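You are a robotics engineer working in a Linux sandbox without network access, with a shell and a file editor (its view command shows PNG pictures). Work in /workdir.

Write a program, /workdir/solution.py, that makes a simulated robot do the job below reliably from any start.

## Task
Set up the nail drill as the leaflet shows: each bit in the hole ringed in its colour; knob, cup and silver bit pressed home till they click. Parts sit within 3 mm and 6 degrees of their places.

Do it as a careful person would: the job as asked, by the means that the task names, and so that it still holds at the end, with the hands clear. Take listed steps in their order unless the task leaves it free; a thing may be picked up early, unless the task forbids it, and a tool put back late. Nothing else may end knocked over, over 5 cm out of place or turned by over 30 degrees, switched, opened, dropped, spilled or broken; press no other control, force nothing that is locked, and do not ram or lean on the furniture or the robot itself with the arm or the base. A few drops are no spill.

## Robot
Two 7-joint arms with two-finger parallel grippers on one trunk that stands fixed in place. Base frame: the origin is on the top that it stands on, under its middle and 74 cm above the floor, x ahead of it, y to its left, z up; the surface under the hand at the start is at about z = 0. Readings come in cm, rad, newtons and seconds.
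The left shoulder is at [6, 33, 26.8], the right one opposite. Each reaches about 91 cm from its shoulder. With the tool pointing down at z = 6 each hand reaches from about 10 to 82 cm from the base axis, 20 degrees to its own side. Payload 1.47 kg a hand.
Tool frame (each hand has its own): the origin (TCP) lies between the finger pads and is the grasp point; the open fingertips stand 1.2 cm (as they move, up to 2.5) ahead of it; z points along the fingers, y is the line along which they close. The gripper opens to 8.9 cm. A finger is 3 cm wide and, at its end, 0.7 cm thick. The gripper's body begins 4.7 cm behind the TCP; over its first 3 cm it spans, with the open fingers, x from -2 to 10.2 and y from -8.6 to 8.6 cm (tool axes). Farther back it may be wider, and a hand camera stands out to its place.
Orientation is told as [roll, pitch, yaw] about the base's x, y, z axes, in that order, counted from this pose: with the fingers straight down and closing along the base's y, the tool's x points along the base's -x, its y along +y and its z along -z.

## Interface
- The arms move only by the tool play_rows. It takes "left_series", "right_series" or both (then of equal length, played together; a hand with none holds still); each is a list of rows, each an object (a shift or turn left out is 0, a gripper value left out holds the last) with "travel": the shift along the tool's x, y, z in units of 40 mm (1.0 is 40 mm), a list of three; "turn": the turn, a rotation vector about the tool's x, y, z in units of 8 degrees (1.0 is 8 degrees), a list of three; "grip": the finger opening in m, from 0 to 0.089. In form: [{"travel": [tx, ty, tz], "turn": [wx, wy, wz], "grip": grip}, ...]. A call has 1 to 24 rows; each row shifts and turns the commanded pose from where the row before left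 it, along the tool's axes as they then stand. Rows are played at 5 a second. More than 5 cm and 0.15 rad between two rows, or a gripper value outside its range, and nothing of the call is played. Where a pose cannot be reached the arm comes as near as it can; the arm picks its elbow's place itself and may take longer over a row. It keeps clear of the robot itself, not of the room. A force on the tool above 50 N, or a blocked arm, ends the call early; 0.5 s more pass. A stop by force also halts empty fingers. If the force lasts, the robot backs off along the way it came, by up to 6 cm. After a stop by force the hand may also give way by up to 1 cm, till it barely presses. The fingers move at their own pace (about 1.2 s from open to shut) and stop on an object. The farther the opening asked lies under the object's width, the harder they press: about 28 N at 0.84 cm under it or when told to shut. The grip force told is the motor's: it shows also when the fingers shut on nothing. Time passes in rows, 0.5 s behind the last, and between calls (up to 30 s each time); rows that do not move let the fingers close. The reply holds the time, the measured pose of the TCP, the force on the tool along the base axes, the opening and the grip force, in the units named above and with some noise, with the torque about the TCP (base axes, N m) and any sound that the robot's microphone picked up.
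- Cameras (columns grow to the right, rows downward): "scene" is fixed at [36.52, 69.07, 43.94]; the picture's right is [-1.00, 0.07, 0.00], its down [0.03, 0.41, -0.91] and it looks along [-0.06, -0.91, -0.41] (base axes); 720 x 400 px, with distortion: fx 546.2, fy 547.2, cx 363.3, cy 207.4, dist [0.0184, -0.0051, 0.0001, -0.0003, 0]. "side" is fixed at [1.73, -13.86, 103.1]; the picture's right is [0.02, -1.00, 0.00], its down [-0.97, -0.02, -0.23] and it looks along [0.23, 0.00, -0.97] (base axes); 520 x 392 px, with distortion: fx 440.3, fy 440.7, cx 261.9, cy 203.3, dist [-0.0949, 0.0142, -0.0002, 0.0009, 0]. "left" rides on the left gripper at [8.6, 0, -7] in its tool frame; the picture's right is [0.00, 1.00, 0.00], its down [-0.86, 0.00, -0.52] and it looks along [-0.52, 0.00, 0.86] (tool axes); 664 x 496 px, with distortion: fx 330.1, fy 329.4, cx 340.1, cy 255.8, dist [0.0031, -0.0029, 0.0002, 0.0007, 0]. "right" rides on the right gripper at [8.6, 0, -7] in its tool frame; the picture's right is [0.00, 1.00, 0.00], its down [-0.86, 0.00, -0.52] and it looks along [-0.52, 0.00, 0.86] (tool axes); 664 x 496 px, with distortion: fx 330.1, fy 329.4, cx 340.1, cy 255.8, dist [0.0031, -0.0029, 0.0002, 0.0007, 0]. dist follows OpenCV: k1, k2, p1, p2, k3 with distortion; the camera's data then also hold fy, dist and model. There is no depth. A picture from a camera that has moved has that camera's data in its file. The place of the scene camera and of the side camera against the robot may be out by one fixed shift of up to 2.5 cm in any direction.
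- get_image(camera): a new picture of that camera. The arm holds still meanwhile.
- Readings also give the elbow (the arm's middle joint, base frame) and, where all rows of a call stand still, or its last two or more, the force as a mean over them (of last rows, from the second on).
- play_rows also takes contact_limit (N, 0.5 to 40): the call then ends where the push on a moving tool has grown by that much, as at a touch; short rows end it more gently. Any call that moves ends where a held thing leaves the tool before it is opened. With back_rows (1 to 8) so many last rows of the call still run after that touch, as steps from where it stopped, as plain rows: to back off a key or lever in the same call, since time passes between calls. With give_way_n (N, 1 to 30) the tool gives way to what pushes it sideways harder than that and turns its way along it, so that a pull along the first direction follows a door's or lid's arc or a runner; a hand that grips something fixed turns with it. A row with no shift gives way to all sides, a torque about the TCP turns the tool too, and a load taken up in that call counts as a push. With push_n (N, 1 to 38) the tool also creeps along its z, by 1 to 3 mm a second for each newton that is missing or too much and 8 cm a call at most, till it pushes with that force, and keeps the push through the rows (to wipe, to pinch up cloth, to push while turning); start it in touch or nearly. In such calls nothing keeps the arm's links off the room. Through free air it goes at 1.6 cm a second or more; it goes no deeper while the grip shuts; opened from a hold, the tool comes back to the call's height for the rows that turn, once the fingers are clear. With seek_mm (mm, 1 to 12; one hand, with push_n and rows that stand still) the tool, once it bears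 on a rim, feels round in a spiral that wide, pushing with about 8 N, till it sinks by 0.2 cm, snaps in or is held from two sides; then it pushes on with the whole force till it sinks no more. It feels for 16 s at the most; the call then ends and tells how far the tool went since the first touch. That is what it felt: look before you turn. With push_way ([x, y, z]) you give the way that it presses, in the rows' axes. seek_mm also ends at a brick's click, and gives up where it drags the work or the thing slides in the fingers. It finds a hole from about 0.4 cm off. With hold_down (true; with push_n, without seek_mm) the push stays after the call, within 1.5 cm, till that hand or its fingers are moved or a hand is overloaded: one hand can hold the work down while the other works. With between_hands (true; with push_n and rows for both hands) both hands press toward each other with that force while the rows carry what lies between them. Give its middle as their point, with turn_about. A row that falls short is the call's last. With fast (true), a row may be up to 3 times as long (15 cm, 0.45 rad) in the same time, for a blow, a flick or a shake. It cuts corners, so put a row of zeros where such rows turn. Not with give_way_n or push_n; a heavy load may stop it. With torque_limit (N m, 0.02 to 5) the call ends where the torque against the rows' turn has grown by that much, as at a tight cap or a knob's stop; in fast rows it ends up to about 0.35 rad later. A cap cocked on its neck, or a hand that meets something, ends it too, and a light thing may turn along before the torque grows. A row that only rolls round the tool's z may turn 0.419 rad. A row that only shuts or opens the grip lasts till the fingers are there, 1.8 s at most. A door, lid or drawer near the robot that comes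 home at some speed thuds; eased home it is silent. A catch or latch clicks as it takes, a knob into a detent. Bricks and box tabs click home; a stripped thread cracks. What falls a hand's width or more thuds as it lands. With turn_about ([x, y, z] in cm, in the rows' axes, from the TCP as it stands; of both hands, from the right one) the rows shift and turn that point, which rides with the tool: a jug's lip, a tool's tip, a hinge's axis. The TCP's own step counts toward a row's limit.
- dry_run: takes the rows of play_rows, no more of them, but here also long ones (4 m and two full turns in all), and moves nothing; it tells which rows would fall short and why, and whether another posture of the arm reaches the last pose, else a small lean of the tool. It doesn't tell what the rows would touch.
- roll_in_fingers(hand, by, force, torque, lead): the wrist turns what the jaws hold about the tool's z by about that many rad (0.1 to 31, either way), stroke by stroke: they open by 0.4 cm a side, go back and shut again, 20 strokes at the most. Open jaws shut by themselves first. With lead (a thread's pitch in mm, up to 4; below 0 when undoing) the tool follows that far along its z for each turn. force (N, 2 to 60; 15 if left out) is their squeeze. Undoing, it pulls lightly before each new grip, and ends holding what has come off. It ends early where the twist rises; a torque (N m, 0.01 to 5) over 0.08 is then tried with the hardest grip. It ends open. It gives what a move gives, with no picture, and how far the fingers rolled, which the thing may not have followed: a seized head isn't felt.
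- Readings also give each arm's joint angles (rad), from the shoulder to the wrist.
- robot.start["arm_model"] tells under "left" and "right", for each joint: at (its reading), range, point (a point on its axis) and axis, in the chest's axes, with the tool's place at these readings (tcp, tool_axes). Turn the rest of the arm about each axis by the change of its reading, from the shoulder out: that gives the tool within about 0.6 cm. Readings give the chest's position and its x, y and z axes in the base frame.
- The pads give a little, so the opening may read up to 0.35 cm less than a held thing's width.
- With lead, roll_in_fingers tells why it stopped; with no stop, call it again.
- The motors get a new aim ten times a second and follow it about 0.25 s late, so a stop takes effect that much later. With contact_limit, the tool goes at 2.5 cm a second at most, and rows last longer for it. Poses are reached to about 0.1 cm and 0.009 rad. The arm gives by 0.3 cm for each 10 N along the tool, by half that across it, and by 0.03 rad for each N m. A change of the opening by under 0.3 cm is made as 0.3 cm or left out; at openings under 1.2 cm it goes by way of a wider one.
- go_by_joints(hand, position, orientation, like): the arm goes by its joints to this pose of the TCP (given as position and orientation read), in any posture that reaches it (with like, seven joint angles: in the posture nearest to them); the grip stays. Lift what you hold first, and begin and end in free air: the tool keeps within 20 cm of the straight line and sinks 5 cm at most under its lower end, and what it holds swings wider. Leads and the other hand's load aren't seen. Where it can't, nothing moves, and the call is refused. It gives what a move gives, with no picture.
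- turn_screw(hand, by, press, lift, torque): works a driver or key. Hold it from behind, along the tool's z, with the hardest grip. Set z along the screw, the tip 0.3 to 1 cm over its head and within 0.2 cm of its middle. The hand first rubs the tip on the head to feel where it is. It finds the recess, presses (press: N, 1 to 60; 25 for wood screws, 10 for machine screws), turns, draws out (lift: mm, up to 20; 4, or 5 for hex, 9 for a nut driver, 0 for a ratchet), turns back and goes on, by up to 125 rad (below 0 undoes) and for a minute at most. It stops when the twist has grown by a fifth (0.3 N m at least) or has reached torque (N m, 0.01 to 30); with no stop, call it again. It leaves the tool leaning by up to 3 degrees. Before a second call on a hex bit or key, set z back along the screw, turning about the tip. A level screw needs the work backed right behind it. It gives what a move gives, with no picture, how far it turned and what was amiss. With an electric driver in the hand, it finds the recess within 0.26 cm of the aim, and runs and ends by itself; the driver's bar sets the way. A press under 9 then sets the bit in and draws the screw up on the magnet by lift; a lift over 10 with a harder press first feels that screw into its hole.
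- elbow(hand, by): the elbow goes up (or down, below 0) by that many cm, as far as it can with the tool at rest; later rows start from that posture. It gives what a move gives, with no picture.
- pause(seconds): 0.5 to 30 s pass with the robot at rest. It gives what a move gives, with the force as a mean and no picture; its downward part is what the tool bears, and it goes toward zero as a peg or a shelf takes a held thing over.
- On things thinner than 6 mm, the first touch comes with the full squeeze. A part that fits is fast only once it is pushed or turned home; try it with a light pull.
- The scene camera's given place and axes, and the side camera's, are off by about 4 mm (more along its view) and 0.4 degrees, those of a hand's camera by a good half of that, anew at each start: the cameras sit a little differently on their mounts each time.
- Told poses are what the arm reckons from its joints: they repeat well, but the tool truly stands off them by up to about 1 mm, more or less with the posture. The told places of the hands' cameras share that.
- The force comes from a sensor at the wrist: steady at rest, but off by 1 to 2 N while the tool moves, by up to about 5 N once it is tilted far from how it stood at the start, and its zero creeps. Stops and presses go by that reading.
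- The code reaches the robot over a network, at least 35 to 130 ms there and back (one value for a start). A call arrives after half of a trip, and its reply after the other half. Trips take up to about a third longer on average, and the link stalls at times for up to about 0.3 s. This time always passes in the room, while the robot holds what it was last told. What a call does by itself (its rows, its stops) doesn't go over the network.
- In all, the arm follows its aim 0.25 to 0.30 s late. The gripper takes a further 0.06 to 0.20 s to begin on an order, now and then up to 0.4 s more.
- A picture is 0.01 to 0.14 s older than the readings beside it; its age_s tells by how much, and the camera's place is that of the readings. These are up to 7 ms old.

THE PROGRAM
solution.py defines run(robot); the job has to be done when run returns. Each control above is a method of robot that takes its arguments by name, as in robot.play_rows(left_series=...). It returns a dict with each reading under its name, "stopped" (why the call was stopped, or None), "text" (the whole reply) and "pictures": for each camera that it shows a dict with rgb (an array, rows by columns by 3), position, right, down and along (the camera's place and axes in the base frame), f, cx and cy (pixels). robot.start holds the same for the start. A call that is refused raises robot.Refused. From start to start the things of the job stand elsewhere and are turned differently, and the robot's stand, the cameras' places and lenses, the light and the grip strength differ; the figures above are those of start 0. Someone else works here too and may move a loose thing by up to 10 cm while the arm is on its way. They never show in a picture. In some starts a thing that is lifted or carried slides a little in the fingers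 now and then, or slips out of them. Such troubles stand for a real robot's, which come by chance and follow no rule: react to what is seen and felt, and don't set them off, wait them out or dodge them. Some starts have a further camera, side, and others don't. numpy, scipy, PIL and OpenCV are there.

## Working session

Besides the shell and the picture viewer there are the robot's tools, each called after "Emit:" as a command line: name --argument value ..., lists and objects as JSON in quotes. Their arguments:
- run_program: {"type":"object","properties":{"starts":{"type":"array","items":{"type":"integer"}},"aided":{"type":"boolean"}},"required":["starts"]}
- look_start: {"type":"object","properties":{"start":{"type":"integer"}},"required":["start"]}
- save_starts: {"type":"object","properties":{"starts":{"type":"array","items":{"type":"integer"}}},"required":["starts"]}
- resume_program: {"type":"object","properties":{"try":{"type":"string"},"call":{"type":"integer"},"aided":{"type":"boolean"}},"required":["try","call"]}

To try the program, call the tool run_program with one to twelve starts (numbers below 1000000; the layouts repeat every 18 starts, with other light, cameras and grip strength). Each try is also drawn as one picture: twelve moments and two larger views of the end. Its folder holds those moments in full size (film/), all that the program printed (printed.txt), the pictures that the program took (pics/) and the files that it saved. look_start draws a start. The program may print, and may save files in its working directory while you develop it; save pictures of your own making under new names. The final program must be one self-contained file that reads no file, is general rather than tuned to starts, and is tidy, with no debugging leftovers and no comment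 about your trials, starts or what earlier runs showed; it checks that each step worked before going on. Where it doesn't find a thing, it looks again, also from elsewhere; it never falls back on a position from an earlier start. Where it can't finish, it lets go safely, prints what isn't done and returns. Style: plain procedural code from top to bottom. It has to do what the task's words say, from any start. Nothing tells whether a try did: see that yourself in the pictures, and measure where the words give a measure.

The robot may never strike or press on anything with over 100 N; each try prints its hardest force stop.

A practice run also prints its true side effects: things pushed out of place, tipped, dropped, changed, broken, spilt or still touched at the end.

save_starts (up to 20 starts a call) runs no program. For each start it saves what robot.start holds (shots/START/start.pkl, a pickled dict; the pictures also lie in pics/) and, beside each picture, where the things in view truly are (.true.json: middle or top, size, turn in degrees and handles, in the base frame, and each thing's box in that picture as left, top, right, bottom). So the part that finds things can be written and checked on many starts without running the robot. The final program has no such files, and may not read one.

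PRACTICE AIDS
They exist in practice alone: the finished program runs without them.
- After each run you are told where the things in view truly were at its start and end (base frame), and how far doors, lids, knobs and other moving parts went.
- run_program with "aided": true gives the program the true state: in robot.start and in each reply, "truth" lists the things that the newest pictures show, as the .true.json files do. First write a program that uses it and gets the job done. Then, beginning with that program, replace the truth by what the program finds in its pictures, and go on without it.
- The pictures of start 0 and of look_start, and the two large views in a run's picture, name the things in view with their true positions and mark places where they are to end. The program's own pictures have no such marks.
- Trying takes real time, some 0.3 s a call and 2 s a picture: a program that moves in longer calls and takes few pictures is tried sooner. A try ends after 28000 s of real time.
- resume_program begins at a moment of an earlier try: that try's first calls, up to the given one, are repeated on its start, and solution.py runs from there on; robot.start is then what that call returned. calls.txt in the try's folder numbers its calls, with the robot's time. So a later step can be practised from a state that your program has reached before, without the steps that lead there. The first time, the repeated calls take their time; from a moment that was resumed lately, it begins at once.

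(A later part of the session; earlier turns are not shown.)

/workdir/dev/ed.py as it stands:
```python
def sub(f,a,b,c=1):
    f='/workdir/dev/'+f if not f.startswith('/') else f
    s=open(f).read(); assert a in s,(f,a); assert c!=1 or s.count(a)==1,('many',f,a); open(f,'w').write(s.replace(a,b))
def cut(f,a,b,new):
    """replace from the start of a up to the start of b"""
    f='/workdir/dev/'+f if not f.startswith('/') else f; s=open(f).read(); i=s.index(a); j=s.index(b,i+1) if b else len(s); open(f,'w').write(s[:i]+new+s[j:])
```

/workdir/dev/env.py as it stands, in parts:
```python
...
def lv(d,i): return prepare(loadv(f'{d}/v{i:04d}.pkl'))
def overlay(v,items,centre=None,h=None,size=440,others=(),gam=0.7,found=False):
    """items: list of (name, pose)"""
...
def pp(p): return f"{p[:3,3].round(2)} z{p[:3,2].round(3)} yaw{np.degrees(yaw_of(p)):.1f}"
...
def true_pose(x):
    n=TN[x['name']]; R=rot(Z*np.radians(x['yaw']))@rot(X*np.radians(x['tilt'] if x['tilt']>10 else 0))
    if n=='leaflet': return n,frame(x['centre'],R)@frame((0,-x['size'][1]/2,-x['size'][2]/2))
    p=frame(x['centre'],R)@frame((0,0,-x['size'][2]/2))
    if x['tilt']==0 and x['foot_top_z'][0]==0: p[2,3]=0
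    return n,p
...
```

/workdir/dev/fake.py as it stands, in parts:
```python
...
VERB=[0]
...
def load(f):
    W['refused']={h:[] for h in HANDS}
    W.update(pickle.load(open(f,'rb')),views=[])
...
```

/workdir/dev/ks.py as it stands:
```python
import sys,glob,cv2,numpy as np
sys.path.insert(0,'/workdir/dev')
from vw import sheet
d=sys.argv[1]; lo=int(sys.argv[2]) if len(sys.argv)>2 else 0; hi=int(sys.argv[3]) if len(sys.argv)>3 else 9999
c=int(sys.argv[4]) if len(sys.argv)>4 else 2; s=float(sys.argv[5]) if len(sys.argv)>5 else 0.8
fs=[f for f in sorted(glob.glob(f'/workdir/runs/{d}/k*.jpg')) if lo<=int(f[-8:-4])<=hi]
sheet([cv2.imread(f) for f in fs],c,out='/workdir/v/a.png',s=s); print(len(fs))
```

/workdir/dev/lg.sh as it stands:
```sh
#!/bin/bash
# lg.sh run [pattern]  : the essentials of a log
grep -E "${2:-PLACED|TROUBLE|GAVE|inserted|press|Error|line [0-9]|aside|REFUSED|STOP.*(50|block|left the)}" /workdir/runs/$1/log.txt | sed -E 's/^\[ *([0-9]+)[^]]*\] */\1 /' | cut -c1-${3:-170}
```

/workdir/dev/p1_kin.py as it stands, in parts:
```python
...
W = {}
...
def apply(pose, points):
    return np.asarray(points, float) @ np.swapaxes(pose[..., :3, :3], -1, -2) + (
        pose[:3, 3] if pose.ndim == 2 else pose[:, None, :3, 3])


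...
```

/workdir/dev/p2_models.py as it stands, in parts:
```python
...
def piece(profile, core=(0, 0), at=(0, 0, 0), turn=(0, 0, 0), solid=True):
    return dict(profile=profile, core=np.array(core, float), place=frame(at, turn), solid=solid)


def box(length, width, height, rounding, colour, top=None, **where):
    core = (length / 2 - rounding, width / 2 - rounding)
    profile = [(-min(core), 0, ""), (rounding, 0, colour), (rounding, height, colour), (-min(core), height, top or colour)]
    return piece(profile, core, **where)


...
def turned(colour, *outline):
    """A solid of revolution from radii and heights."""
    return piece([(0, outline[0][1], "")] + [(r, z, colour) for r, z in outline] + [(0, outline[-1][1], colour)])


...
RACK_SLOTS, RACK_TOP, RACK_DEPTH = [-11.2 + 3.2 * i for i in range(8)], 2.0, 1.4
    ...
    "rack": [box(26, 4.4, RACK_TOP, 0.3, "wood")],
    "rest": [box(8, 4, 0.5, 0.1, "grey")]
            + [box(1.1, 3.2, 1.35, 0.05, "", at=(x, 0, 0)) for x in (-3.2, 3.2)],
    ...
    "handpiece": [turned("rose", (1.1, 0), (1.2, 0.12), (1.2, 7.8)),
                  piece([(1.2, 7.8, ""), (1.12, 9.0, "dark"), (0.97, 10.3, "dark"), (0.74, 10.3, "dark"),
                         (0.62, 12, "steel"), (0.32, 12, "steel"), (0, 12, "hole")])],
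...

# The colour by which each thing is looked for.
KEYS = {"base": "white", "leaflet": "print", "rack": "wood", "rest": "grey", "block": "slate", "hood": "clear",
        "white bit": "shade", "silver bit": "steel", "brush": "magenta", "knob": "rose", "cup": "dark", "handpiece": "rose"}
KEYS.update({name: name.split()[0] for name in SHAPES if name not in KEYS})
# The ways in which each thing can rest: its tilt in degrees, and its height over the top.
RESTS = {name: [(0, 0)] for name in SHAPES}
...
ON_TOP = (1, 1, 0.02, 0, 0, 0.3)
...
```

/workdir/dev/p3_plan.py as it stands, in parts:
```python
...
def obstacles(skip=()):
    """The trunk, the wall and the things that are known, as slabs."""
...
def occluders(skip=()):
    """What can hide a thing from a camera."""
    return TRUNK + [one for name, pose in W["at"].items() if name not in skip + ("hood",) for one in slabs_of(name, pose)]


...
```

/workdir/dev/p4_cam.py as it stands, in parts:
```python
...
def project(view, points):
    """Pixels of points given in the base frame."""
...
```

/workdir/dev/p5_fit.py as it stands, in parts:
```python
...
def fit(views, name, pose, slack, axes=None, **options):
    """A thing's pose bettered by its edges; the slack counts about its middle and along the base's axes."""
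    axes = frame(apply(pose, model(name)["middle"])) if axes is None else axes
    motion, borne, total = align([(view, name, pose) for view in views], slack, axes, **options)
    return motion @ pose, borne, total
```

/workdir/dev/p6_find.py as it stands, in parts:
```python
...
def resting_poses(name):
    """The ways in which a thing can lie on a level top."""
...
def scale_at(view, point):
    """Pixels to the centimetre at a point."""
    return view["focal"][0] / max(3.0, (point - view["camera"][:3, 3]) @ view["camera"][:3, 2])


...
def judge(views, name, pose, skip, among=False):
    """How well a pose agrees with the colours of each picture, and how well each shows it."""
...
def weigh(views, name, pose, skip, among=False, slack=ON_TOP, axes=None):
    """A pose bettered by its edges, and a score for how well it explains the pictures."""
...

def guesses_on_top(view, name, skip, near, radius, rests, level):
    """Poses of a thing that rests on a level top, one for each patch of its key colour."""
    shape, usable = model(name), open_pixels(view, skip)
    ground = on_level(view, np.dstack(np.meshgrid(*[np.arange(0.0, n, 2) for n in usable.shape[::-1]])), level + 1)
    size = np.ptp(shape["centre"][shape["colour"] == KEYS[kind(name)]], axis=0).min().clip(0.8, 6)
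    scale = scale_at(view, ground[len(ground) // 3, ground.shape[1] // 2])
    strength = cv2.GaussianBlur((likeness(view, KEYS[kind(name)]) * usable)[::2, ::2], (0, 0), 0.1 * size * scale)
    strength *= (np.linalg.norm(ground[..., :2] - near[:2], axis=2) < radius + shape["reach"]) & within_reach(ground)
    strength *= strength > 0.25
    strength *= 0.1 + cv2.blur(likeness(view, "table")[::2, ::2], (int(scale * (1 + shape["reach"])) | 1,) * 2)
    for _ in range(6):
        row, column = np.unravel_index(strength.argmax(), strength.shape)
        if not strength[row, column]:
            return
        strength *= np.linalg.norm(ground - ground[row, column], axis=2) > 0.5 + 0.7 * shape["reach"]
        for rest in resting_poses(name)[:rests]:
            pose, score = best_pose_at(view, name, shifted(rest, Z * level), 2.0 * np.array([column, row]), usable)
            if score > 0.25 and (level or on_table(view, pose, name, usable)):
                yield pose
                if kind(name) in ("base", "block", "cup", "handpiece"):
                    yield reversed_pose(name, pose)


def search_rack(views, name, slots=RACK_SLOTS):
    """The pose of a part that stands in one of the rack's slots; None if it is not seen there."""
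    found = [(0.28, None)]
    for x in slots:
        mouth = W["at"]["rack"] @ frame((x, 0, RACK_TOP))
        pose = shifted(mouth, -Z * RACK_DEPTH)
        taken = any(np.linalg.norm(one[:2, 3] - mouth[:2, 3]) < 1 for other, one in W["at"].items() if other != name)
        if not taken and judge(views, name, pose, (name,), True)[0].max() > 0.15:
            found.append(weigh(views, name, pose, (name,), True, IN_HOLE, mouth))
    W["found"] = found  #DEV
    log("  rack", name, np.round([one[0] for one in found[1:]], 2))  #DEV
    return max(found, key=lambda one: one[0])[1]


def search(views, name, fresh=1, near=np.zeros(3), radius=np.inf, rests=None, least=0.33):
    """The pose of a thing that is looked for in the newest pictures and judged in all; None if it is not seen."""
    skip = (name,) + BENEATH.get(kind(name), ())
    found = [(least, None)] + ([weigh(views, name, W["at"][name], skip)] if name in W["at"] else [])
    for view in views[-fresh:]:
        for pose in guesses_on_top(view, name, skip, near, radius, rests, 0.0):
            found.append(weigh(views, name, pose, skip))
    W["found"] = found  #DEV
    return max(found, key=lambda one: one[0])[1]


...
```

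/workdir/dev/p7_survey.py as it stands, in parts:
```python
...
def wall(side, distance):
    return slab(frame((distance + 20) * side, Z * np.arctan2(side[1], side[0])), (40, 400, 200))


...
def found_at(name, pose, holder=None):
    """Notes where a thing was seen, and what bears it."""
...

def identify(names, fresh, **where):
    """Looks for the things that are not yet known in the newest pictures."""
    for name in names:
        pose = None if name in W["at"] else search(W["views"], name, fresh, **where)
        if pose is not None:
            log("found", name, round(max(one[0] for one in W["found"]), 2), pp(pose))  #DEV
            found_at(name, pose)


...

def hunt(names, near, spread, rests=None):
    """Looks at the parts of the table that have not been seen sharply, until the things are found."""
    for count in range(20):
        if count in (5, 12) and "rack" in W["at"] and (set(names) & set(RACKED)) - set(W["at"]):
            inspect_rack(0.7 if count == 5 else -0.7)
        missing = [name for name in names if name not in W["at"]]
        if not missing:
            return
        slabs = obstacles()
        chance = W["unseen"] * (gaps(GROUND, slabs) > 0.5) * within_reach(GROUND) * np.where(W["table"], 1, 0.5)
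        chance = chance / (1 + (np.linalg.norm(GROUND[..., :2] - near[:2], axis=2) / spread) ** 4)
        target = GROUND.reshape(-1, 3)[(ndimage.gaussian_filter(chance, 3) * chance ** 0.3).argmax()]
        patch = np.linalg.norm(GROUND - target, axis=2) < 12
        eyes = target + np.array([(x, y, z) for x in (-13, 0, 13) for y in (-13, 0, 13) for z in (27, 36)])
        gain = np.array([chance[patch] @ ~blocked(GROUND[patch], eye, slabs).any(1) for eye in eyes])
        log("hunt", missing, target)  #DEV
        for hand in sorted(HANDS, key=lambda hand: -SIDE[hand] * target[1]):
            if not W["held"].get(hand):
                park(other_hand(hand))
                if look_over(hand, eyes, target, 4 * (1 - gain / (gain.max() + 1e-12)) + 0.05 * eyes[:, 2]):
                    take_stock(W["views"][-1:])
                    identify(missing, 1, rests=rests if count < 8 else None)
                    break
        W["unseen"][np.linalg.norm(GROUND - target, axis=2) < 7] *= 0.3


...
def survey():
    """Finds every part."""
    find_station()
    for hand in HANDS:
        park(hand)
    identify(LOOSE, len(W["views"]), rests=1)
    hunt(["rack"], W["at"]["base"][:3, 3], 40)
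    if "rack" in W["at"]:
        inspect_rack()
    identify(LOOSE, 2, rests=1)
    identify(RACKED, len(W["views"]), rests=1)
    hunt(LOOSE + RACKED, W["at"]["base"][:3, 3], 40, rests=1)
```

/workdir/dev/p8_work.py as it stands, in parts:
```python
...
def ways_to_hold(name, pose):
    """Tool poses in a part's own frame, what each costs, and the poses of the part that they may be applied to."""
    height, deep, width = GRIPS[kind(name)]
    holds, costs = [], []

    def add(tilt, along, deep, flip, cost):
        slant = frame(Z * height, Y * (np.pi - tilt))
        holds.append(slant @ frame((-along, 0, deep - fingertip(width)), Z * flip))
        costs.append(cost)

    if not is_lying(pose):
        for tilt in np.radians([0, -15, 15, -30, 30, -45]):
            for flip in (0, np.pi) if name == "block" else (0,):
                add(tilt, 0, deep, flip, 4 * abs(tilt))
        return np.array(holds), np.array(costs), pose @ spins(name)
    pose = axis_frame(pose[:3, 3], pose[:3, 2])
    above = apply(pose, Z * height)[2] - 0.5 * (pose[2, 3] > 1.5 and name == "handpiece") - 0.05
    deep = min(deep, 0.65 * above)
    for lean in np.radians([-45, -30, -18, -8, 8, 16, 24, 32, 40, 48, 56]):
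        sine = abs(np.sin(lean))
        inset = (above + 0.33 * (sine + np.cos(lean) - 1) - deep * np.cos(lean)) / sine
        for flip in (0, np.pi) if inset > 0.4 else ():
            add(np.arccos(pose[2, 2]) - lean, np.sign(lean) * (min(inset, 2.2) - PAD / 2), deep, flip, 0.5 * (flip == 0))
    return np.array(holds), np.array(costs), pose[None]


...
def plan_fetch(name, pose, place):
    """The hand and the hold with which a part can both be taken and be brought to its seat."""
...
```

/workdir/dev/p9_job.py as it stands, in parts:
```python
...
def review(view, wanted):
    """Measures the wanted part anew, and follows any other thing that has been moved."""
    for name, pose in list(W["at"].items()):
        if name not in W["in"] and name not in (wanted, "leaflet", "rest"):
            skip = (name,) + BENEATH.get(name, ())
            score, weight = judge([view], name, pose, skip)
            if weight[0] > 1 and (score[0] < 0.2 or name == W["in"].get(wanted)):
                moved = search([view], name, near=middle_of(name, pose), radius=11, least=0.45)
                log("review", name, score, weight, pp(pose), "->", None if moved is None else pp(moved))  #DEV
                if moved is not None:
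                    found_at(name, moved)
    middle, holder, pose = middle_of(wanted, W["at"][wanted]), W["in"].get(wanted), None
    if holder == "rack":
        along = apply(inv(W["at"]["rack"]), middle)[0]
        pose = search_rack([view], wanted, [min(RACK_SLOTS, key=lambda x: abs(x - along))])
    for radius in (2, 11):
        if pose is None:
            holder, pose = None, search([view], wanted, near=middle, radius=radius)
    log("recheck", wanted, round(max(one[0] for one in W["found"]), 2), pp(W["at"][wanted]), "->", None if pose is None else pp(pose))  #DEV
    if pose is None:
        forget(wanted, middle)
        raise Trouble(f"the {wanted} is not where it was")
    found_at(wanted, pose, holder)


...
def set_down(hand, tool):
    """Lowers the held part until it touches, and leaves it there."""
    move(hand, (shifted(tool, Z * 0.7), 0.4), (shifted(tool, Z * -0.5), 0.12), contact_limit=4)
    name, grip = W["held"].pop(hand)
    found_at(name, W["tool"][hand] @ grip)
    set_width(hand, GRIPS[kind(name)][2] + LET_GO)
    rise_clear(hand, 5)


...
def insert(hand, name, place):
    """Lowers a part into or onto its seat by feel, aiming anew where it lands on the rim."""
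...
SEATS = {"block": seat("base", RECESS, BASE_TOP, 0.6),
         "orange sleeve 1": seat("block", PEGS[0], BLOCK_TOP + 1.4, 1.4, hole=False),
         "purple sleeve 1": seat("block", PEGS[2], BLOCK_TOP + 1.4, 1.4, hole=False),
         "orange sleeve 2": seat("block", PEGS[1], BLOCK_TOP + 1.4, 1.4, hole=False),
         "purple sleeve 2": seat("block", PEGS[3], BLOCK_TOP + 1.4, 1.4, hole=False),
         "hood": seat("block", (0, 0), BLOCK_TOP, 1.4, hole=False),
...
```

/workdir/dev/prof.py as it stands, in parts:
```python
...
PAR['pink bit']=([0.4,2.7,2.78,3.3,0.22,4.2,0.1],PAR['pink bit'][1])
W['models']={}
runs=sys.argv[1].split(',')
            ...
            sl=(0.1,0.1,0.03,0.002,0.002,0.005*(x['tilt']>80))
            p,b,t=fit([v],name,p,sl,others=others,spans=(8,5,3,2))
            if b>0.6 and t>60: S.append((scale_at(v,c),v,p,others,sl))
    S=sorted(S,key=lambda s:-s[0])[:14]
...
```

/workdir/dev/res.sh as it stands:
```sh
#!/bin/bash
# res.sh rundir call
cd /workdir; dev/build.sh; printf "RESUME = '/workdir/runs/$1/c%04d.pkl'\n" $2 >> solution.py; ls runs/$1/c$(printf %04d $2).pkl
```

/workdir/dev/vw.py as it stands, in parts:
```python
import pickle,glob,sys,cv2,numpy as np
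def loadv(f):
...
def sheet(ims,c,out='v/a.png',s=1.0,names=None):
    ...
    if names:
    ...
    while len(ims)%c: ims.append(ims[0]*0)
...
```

```bash
cd /workdir && head -24 runs/016_start0/log.txt | cut -c1-6,28-220
```

```text
[ 470  checkpoint
[ 470  plan handpiece left 1.1 [-1.59  0.    5.63] z[0.87 0.   0.5 ] yaw180.0
[ 471      go_b l 0  [45.99, 29.16, 32.48] F [0.5, -0.2, 0.7] w 6.35 g 0.0  dq0.02 q[ 0.2 -0.4  0.   2.2 -0.3  1.1 -2.2]  
[ 472      go_b l 0  [21.98, 49.95, 38.03] F [0.5, -0.4, 0.2] w 6.35 g 0.1  dq0.06 q[-0.7 -0.8 -0.1  2.3 -0.   1.7 -2.3]  
[ 473      go_b r 0  [32.91, -31.67, 12.67] F [1.1, 0.6, -2.7] w 4.29 g 0.0  dq0.00 q[-2.2  1.3  1.2  2.5 -0.1  1.2 -2. ]  
[ 474      go_b r 0  [26.97, -38.16, 10.59] F [1.8, 2.6, 1.1] w 4.29 g 0.1  dq0.03 q[-1.4  0.3  1.1  2.4 -0.1  1.5 -2.1]  
[ 475      go_b r 0  [22.0, -49.94, 38.02] F [0.2, 0.1, -0.1] w 4.29 g 0.1  dq0.07 q[-0.7 -0.8 -0.1  2.3 -0.1  1.7 -2.3]  
[ 476      play l 1  [21.96, 50.05, 37.98] F [0.0, -0.4, -0.1] w 3.97 g 0.1   
[ 477      go_b l 0  [52.38, 30.4, 49.87] F [0.6, -0.8, -0.2] w 3.97 g 0.1  dq0.01 q[ 0.  -0.3 -0.   1.7  0.   1.3 -1.6]  
[ 478      go_b l 0  [50.91, -17.08, 56.76] F [0.4, -3.9, -2.2] w 3.97 g 0.1  dq0.03 q[ 0.7  0.2  0.1  1.1  0.1  1.  -0.9]  
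[ 479      go_b l 0  [38.39, -35.87, 7.91] F [-0.7, -2.2, -1.5] w 3.97 g 0.0  dq0.02 q[ 0.9  1.   0.2  1.1  0.4  0.8 -1.2]  
[ 480      look left [ 38.37 -35.94   7.92] z[-0.18 -0.47 -0.86] yaw-110.7
[ 480  recheck handpiece 0.57 [ 40.3  -30.65   1.79] z[-0.36 -0.93  0.  ] yaw-20.9 -> [ 40.36 -30.71   1.22] z[-0.37 -0.93  0.  ] yaw-21.8
[ 480  plan handpiece left inf [-1.57  0.    5.39] z[0.71 0.   0.71] yaw0.0
[ 480  TROUBLE there is no way to take the handpiece
[ 480  plan handpiece left inf [-1.57  0.    5.39] z[0.71 0.   0.71] yaw0.0
[ 480  TROUBLE there is no way to take the handpiece
[ 480  plan handpiece left inf [-1.57  0.    5.39] z[0.71 0.   0.71] yaw0.0
[ 480  TROUBLE there is no way to take the handpiece
[ 480  plan handpiece left inf [-1.57  0.    5.39] z[0.71 0.   0.71] yaw0.0
[ 480  TROUBLE there is no way to take the handpiece
[ 480  plan handpiece left inf [-1.57  0.    5.39] z[0.71 0.   0.71] yaw0.0
[ 480  TROUBLE there is no way to take the handpiece
[ 480  plan handpiece left inf [-1.57  0.    5.39] z[0.71 0.   0.71] yaw0.0
```

```bash
cd /workdir && python3 - <<'E'
import sys; sys.path.insert(0,'/workdir/dev')
from ed import *
f='p6_find.py'
sub(f,'def guesses_on_top(view, name, skip, near, radius, rests, level):','def guesses_on_top(view, name, skip, near, radius, level):')
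sub(f,'for rest in resting_poses(name)[:rests]:','for rest in resting_poses(name)[:None if name in W["last seen"] else 1]:')
sub(f,'radius=np.inf, rests=None, least','radius=np.inf, least')
sub(f,'near, radius, rests, 0.0)','near, radius, 0.0)')
sub('p2_models.py','# The ways in which each thing can rest: its tilt in degrees, and its height over the top.','# The ways in which each thing can rest: its tilt in degrees, and its height over the top; first as it is laid out.')
f='p7_survey.py'
sub(f,'def identify(names, fresh, **where):','def identify(names, fresh):')
sub(f,'name, fresh, **where)','name, fresh)')
sub(f,'def hunt(names, near, spread, rests=None):','def hunt(names, near, spread):')
sub(f,'identify(missing, 1, rests=rests if count < 8 else None)','identify(missing, 1)')
sub(f,', rests=1)',')',0)
sub(f,'''        slabs = obstacles()
        chance''','''        if count == 10:
            W["last seen"].update(dict.fromkeys(missing, near))
        slabs = obstacles()
        chance''')
f='p9_job.py'
sub(f,'''    for radius in (2, 11):
        if pose is None:
            holder, pose = None, search([view], wanted, near=middle, radius=radius)
''','''    if pose is None:
        holder, pose = None, search([view], wanted, near=middle, radius=2)
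    if pose is None:
        W["last seen"][wanted] = middle
        pose = search([view], wanted, near=middle, radius=11)
''')
sub(f,'''    found_at(name, W["tool"][hand] @ grip)
''','''    found_at(name, W["tool"][hand] @ grip)
    W["last seen"][name] = W["at"][name][:3, 3]
''')
E
dev/res.sh 014_start0 470
```

```text
runs/014_start0/c0470.pkl
```

Emit:
resume_program --try "014_start0" --call 470 --aided true

```text
start 0: the program ran to its end; ended at 898 s after 59 calls; force stops 0; side effects: none; picture: runs/017_start0/film.png
truly, at the start (base frame, cm): bit block middle [19.1, 13.6, 1.7], turned -96.0 degrees; green bullet bit middle [36.4, 12.8, 3.0], turned 91.0 degrees; yellow barrel bit middle [36.2, 22.4, 2.8], turned 91.0 degrees; pink cone bit middle [36.5, 6.4, 2.8], turned 91.0 degrees; blue ball bit middle [6.2, -7.1, 0.4], turned 63.0 degrees; white flame bit middle [36.4, 9.6, 2.8], turned 91.0 degrees; red drum bit middle [62.1, 4.4, 0.6], turned -24.0 degrees; wire brush middle [36.5, 3.3, 3.7], turned 91.0 degrees; orange sanding sleeve middle [39.8, -20.1, 1.0], turned 155.0 degrees; orange sanding sleeve middle [19.6, -16.3, 1.0], turned 48.0 degrees; purple sanding sleeve middle [15.2, -20.1, 1.0], turned 161.0 degrees; purple sanding sleeve middle [22.6, -47.7, 1.0], turned 38.0 degrees; clear hood middle [46.0, 12.8, 2.8], turned -81.0 degrees; drill handpiece middle [38.2, -36.1, 1.8], turned -21.0 degrees; speed knob middle [17.9, -52.0, 0.9], turned 120.0 degrees; charging cup middle [14.1, -8.6, 1.8], turned -48.0 degrees
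truly, at the end (base frame, cm): bit block middle [32.5, -11.2, 6.1], turned -90.0 degrees; green bullet bit middle [34.1, -5.5, 7.3], turned 133.0 degrees; yellow barrel bit middle [33.4, -7.6, 6.9], turned 29.0 degrees; pink cone bit middle [33.9, -11.2, 7.1], turned 158.0 degrees; blue ball bit middle [31.0, -5.5, 6.8], turned 90.0 degrees; white flame bit middle [30.9, -8.2, 7.1], turned 22.0 degrees; red drum bit middle [30.9, -11.2, 6.8], turned 15.0 degrees; wire brush middle [26.5, -4.9, 6.3], turned 68.0 degrees; orange sanding sleeve middle [33.9, -17.1, 7.4], turned -124.0 degrees; orange sanding sleeve middle [34.0, -14.2, 7.4], turned 146.0 degrees; purple sanding sleeve middle [31.0, -14.1, 7.4], turned 59.0 degrees; purple sanding sleeve middle [31.0, -17.0, 7.4], turned -7.0 degrees; clear hood middle [32.5, -11.2, 7.8], turned -90.0 degrees; drill handpiece middle [32.9, -23.6, 10.6], turned -35.0 degrees; speed knob middle [26.7, -23.5, 6.0], turned 180.0 degrees; charging cup middle [32.9, -23.5, 6.4], turned -75.0 degrees
the fingers did not close on the handpiece
the handpiece has to be taken anew
the silver bit is not where it was
there is no way to take the silver bit
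there is no way to take the silver bit
there is no way to take the silver bit
there is no way to take the silver bit
there is no way to take the silver bit
Not done: the silver bit could not be set in; the silver bit is not set in
```

```bash
cd /workdir && dev/lg.sh 017_start0 "plan|recheck|TROUBLE|aside|PLACED|inserted|sought|part vs|found|hunt|rack|watch| w 3|landing" 190 | grep -v go_b; python3 dev/ks.py 017_start0 0 999 2 0.9
```

```text
470 plan handpiece left 1.1 [-1.59  0.    5.63] z[0.87 0.   0.5 ] yaw180.0
476 play l 1  [21.94, 50.0, 38.04] F [-0.1, -0.5, 0.0] w 3.97 g 0.2   
480 recheck handpiece 0.54 [ 40.3  -30.65   1.79] z[-0.36 -0.93  0.  ] yaw-20.9 -> [ 40.38 -30.6    1.8 ] z[-0.37 -0.93  0.  ] yaw-21.5
481 play l 1  [38.18, -35.89, 6.85] F [-0.7, -2.3, -1.3] w 3.97 g 0.1   
482 pick landing [ 0.01  0.01 -0.06]
483 play l 1  [38.34, -35.83, 3.34] F [-0.4, -2.1, -1.0] w 3.97 g 27.8   
485 TROUBLE the fingers did not close on the handpiece
485 plan handpiece left 1.0 [-1.58  0.    5.61] z[0.87 0.   0.5 ] yaw180.0
486 recheck handpiece 0.54 [ 40.38 -30.6    1.8 ] z[-0.37 -0.93  0.  ] yaw-21.5 -> [ 40.41 -30.61   1.8 ] z[-0.37 -0.93  0.  ] yaw-21.5
488 pick landing [-0.04  0.02  0.01]
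490 aside handpiece 2.6 [54.26 38.29  2.93] z[-0.35 -0.35 -0.87] yaw-134.9
494 play l 1  [54.2, 38.34, 2.93] F [-0.2, -3.1, 1.4] w 3.07 g 0.1   
495 play l 6  [54.1, 38.43, 7.85] F [-1.0, -1.6, -1.6] w 3.07 g 0.0   
495 TROUBLE the handpiece has to be taken anew
495 plan handpiece left 1.7 [-1.5   0.    7.13] z[ 0.85  0.   -0.53] yaw0.0
499 recheck handpiece 0.4 [58.27 42.16  1.38] z[-0.71 -0.7  -0.  ] yaw100.0 -> [58.23 42.2   1.32] z[-0.71 -0.7  -0.  ] yaw99.9
501 pick landing [-0.02 -0.02  0.06]
507 watch cost 0.9 of 0.9
509 track cup [  0.74   0.88 301.09] try 0 first 0.74 moved [-0.15 -0.13 -0.02] [0. 0. 0.]
509 track handpiece [   0.37    0.5  1255.08] try 0 first 0.37 moved [ 0.22 -0.02 -0.19] [-0.3  -0.81  0.  ]
509 part vs seat 0.37 [ 0.32 -0.03  8.34] z[-0.    0.01  1.  ] yaw-45.0
513 track cup [  0.81   0.97 200.97] try 0 first 0.81 moved [-0.07  0.04 -0.02] [0. 0. 0.]
513 track handpiece [   0.34    0.45 1242.35] try 0 first 0.34 moved [ 0.01 -0.03 -0.04] [0.04 0.82 0.  ]
513 track handpiece [   0.34    0.45 1242.35] try 0 first 0.34 moved [ 0.01 -0.03 -0.04] [0.04 0.82 0.  ]
513 part vs seat 0.34 [-0.04  0.03  4.78] z[ 0. -0.  1.] yaw-45.0
515 inserted to 0.2 short 0.0 of 4 [ 0.07 -0.08  0.2 ] z[-0.  0.  1.] yaw-44.9
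517 track cup [  0.65   0.77 217.2 ] try 2 first 0.56 moved [ 0.03 -0.07  0.31] [0. 0. 0.]
517 track handpiece [   0.31    0.4  1069.91] try 0 first 0.31 moved [ 0.01 -0.01 -0.14] [ 0.16  1.41 -0.  ]
517 track handpiece [   0.31    0.4  1069.91] try 0 first 0.31 moved [ 0.01 -0.01 -0.14] [ 0.16  1.41 -0.  ]
517 part vs seat 0.31 [ 0.03 -0.02 -0.1 ] z[-0.  0.  1.] yaw-44.9
518 play l 1  [31.68, -22.36, 11.93] F [0.5, -4.0, -2.4] w 3.07 g 0.0   
519 play l 7  [31.63, -22.48, 18.05] F [0.3, -3.9, -2.3] w 3.07 g 0.1   
521 track cup [  0.65   0.77 231.42] try 0 first 0.65 moved [ 0.03  0.08 -0.02] [0. 0. 0.]
521 track handpiece [  0.49   0.62 956.62] try 0 first 0.49 moved [-0.   -0.05 -0.21] [ 0.06  0.64 -0.  ]
521 PLACED handpiece 0.49 [-0.06  0.   -0.21] z[ 0.01 -0.01  1.  ] yaw-44.9
521 plan silver bit left 0.3 [-0.    0.    5.24] z[ 0.  0. -1.] yaw180.0
527 review rack [0.75] [5.93] [36.29 14.32 -0.01] z[0. 0. 1.] yaw91.1 -> [36.34 13.66 -0.01] z[0. 0. 1.] yaw91.1
527 rack silver bit [0.25]
527 recheck silver bit 0.33 [36.26 15.23  0.59] z[ 0.02 -0.03  1.  ] yaw91.1 -> None
527 TROUBLE the silver bit is not where it was
527 hunt ['silver bit'] [42.  16.   0.5]
529 found silver bit 0.39 [77.33 22.57  0.14] z[0.05 0.99 0.1 ] yaw177.2
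529 plan silver bit left inf [-2.35  0.    2.85] z[0.78 0.   0.63] yaw0.0
529 TROUBLE there is no way to take the silver bit
529 plan silver bit left inf [-2.35  0.    2.85] z[0.78 0.   0.63] yaw0.0
529 TROUBLE there is no way to take the silver bit
529 plan silver bit left inf [-2.35  0.    2.85] z[0.78 0.   0.63] yaw0.0
529 TROUBLE there is no way to take the silver bit
529 plan silver bit left inf [-2.35  0.    2.85] z[0.78 0.   0.63] yaw0.0
529 TROUBLE there is no way to take the silver bit
529 plan silver bit left inf [-2.35  0.    2.85] z[0.78 0.   0.63] yaw0.0
529 TROUBLE there is no way to take the silver bit
4
```

View /workdir/v/a.png

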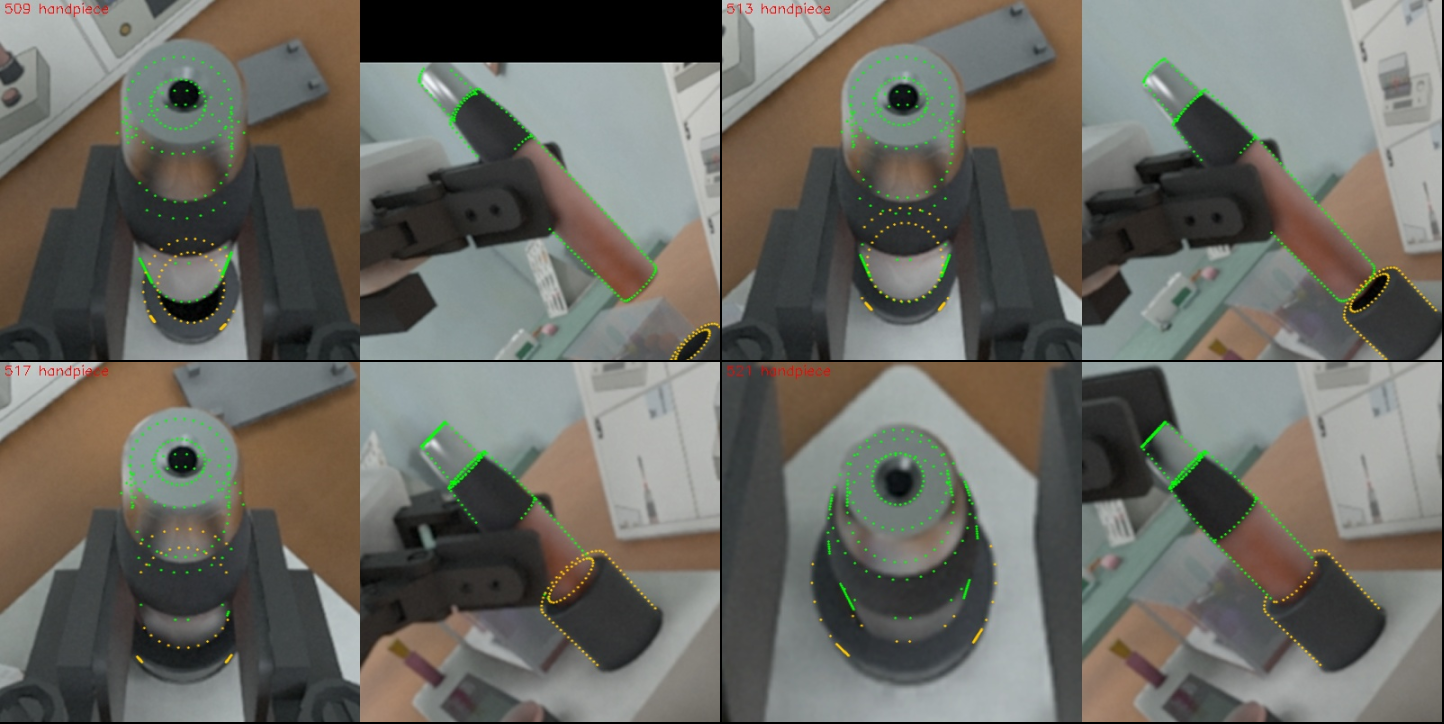

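```bash
cd /workdir && python3 - <<'E'
import sys; sys.path.insert(0,'/workdir/dev')
from ed import *
sub('prof.py',"W['models']={}","""PAR['handpiece']=([7.8,1.12,0.97,10.3,0.78,0.68,11.9,0.6,0.3,0.17,11.8],lambda c,d,e,f,g,h,k,l,i,j,m:[turned("rose",(1.1,0),(1.2,0.12),(1.2,c)),piece([(1.2,c,""),(d,9.0,"dark"),(e,f,"dark"),(g,f,"dark"),(h,k,"steel"),(l,12,"steel"),(i,12,"steel"),(j,m,"funnel"),(0,m,"hole")])])
W['models']={}""")
sub('prof.py','if b>0.6 and','if b>0.35 and')
sub('prof.py','spans=(8,5,3,2))','spans=(16,8,5,3,2))')
E
OMP_NUM_THREADS=1 python3 dev/prof.py 014_start0,017_start0 handpiece 2>&1 | grep -v Warn
python3 - <<'E'
exec(open('/workdir/dev/env.py').read())
ims=[]
for i in (508,520,521):
    v=lv('runs/017_start0',i)
    x=[x for x in v['truth'] if x['name']=='drill handpiece'][0]; c=np.array(x['centre'])+(0,0,5.3)
    s=scale_at(v,c); print(i,s,x['centre'],x['tilt'])
    ims.append(overlay(v,[],project(v,c),1.8*s,size=400,gam=0.6))
v=lv('runs/017_start0',527); p=v['at']['silver bit']; ims.append(overlay(v,[],project(v,apply(p,Z*2.5)),70,size=400))
sheet(ims,4)
E
```

```text
handpiece 14 scales [27, 27, 27, 23, 20, 20, 20, 20, 20, 20, 18, 16, 15, 14] 0.425 -> 0.287 [ 7.8   1.14  0.89 10.4   0.64  0.66 12.    0.66  0.3   0.22 11.8 ]
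508 45.498326990798084 [33.2, -23.5, 18.7] 0
520 26.02421612836409 [32.9, -23.6, 10.6] 0
521 15.570451191497774 [32.9, -23.6, 10.6] 0
```

View /workdir/v/a.png

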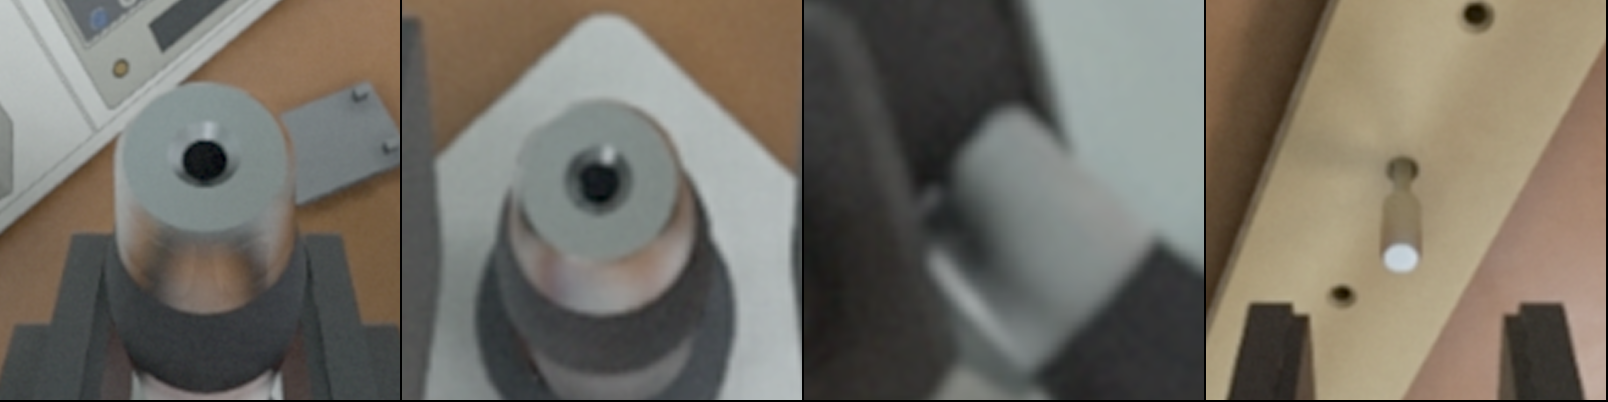

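```bash
cd /workdir && python3 - <<'E'
import sys; sys.path.insert(0,'/workdir/dev')
from ed import *
f='p2_models.py'
cut(f,'                  piece([(1.2, 7.8, "")','}\n\n# The colour by','''                  piece([(1.2, 7.8, ""), (1.13, 9.0, "dark"), (0.92, 10.35, "dark"), (0.86, 10.36, "steel"),
                         (0.72, 11.88, "steel"), (0.66, 12, "steel"), (0.29, 12, "steel"), (0.175, 11.86, "funnel"),
                         (0, 11.86, "hole")])],
''')
sub(f,'box(8, 4, 0.5, 0.1, "grey")','box(8, 4, 0.6, 0.1, "grey")')
f='p8_work.py'
sub(f,'''- 0.5 * (pose[2, 3] > 1.5 and name == "handpiece") - 0.05
''','''- 0.6 * (pose[2, 3] > 1.5 and name == "handpiece") - (0.3 if width > 2 else 0.05)
''')
f='p6_find.py'
sub(f,'''radius=np.inf, least=0.33):''','''radius=np.inf, least=0.33, loyalty=1.08):''')
sub(f,'''    found = [(least, None)] + ([weigh(views, name, W["at"][name], skip)] if name in W["at"] else [])
''','''    found = [(least, None)]
    if name in W["at"]:
        score, pose = weigh(views, name, W["at"][name], skip)
        found.append((loyalty * score, pose))
''')
sub(f,'''def search_rack(views, name, slots=RACK_SLOTS):''','''def search_rack(views, name, slots=RACK_SLOTS, least=0.28):''')
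sub(f,'found = [(0.28, None)]','found = [(least, None)]')
sub(f,'''        if not taken and judge(views, name, pose, (name,), True)[0].max() > 0.15:''','''        if not taken and judge(views, name, pose, (name,), True)[0].max() > least / 2:''')
f='p9_job.py'
sub(f,'radius=11, least=0.45)','radius=11, least=0.45, loyalty=1.3)')
sub(f,'key=lambda x: abs(x - along))])','key=lambda x: abs(x - along))], 0.14)')
E
cat > dev/t22.py <<'E'
exec(open('/workdir/dev/fake.py').read())
load('runs/014_start0/c0470.pkl'); VERB[0]=1
p=plan_fetch('handpiece',W['at']['handpiece'],SEATS['handpiece']); print(p['hand'],p['cost'],pp(p['hold']))
exec(open('/workdir/dev/env.py').read())
v=lv('runs/017_start0',527); W['at']=dict(v['at']); W['in']={'silver bit':'rack'}; W['found']=[]
def log(*a): print(*a)
review(v,'silver bit'); print([x for x in v['truth'] if 'silver' in x['name']])
E
python3 dev/t22.py;python3 dev/t21.py 017_start0 | cut -c1-170
```

```text
right 1.215797104558308 [-1.67  0.    7.5 ] z[ 0.559  0.    -0.829] yaw180.0
handpiece
   508 ['s0.48/0.62 t0 [ 0.2   0.01 -0.13] [0. 0.]'] foot [-5.26 -0.01  5.32] tilt 0.2 (0, array([ 0.01, -0.08,  0.09]))
   512 ['s0.39/0.51 t0 [-0.02 -0.01 -0.02] [-0.   0.2]'] foot [-5.29  0.    5.3 ] tilt 1.2 (1, array([-0.  , -0.04,  0.05]))
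   516 ['s0.38/0.48 t0 [ 0.01  0.01 -0.05] [0.  0.2]'] foot [-5.34 -0.01  5.32] tilt 1.0 (1, array([ 0.01, -0.04, -0.02]))Traceback (most recent call last):
  File "/workdir/dev/t22.py", line 7, in <module>
    review(v,'silver bit'); print([x for x in v['truth'] if 'silver' in x['name']])
    ~~~~~~^^^^^^^^^^^^^^^^
  File "/workdir/dev/p9_job.py", line 12, in review
    moved = search([view], name, near=middle_of(name, pose), radius=11, least=0.45, loyalty=1.3)
  File "/workdir/dev/p6_find.py", line 267, in search
    for pose in guesses_on_top(view, name, skip, near, radius, 0.0):
                ~~~~~~~~~~~~~~^^^^^^^^^^^^^^^^^^^^^^^^^^^^^^^^^^^^^
  File "/workdir/dev/p6_find.py", line 229, in guesses_on_top
    strength *= (np.linalg.norm(ground[..., :2] - near[:2], axis=2) < radius + shape["reach"]) & within_reach(ground)
                                                                                                 ~~~~~~~~~~~~^^^^^^^^
  File "/workdir/dev/p6_find.py", line 276, in within_reach
    return near & (gaps(points, W["walls"]) > -2) if "leaflet" in W["at"] else near
                   ~~~~^^^^^^^^^^^^^^^^^^^^
  File "/workdir/dev/p3_plan.py", line 28, in gaps
    x, y, z = (np.abs(flat @ slabs[:, 4 * i:4 * i + 3].T + slabs[:, 4 * i + 3]) - slabs[:, 12 + i] for i in range(3))
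    ^^^^^^^
  File "/workdir/dev/p3_plan.py", line 28, in <genexpr>
    x, y, z = (np.abs(flat @ slabs[:, 4 * i:4 * i + 3].T + slabs[:, 4 * i + 3]) - slabs[:, 12 + i] for i in range(3))
                             ~~~~~^^^^^^^^^^^^^^^^^^^^
IndexError: too many indices for array: array is 1-dimensional, but 2 were indexed
```

```bash
cd /workdir && python3 - <<'E'
import sys; sys.path.insert(0,'/workdir/dev')
from ed import *
f='p2_models.py'
cut(f,'                  piece([(1.2, 7.8, "")','}\n\n# The colour by','''                  piece([(1.2, 7.8, ""), (1.13, 9.0, "dark"), (0.92, 10.35, "dark"), (0.9, 10.4, "")]),
                  piece([(0.86, 10.4, ""), (0.72, 11.88, "steel"), (0.66, 12, "steel"), (0.29, 12, "steel"),
                         (0.175, 11.88, "funnel"), (0, 11.88, "hole")])],
''')
E
cat > dev/t22.py <<'E'
exec(open('/workdir/dev/env.py').read())
W['walls']=[wall(X,90)]
v=lv('runs/017_start0',527); W['at']=dict(v['at']); W['in']={'silver bit':'rack'}; W['found']=[]
def log(*a): print(*a)
review(v,'silver bit'); print([x for x in v['truth'] if 'silver' in x['name']])
ims=[]
for i in (508,512,520,521):
    v=lv('runs/017_start0',i)
    x=[x for x in v['truth'] if x['name']=='drill handpiece'][0]; p=true_pose(x)[1]
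    p,b,t=fit([v],'handpiece',p,(0.1,0.1,0.05,0.003,0.003,0),spans=(14,8,4,2)); print(b,t,(p[:3,3]-true_pose(x)[1][:3,3]))
    ims.append(overlay(v,[('handpiece',p)],size=400,gam=0.6))
sheet(ims,4)
E
python3 dev/t22.py
```

```text
review rack [0.755] [5.931] [36.29 14.32 -0.01] z[0. 0. 1.] yaw91.1 -> [36.34 13.66 -0.01] z[0. 0. 1.] yaw91.1
  rack silver bit [0.25]
recheck silver bit 0.25 [36.26 15.23  0.59] z[ 0.016 -0.031  0.999] yaw91.1 -> [36.38 15.36  0.59] z[0.029 0.023 0.999] yaw91.1
[]
0.7856350452282614 643.21347166852 [ 0.005 -0.102  0.134]
0.8251963217385369 646.2307112059048 [-0.019  0.009  0.157]
0.8800886672612703 452.62163668122764 [ 0.08  -0.019  0.023]
0.7455191167603495 507.1887389627795 [-0.112 -0.131 -0.174]
```

View /workdir/v/a.png

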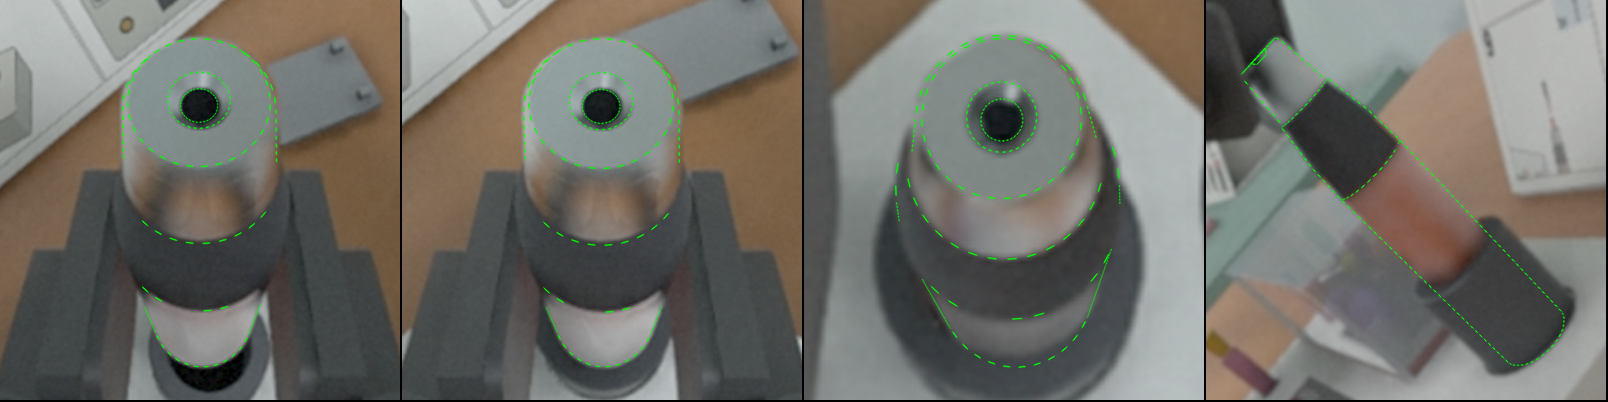

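```bash
cd /workdir && python3 - <<'E'
exec(open('/workdir/dev/env.py').read())
v=lv('runs/017_start0',527); W['at']=dict(v['at'])
p=v['at']['rack']
a=overlay(v,[('rack',p)],np.array([332,248]),332,size=664)
q,b,t=fit([v],'rack',p,ON_TOP,others=occluders(('rack',)),spans=(9,4,3,2));print(pp(q),b,t)
sheet([a,overlay(v,[('rack',q)],np.array([332,248]),332,size=664)],2)
E
```

```text
[36.34 13.66 -0.01] z[0. 0. 1.] yaw91.1 1.0 272.0
```

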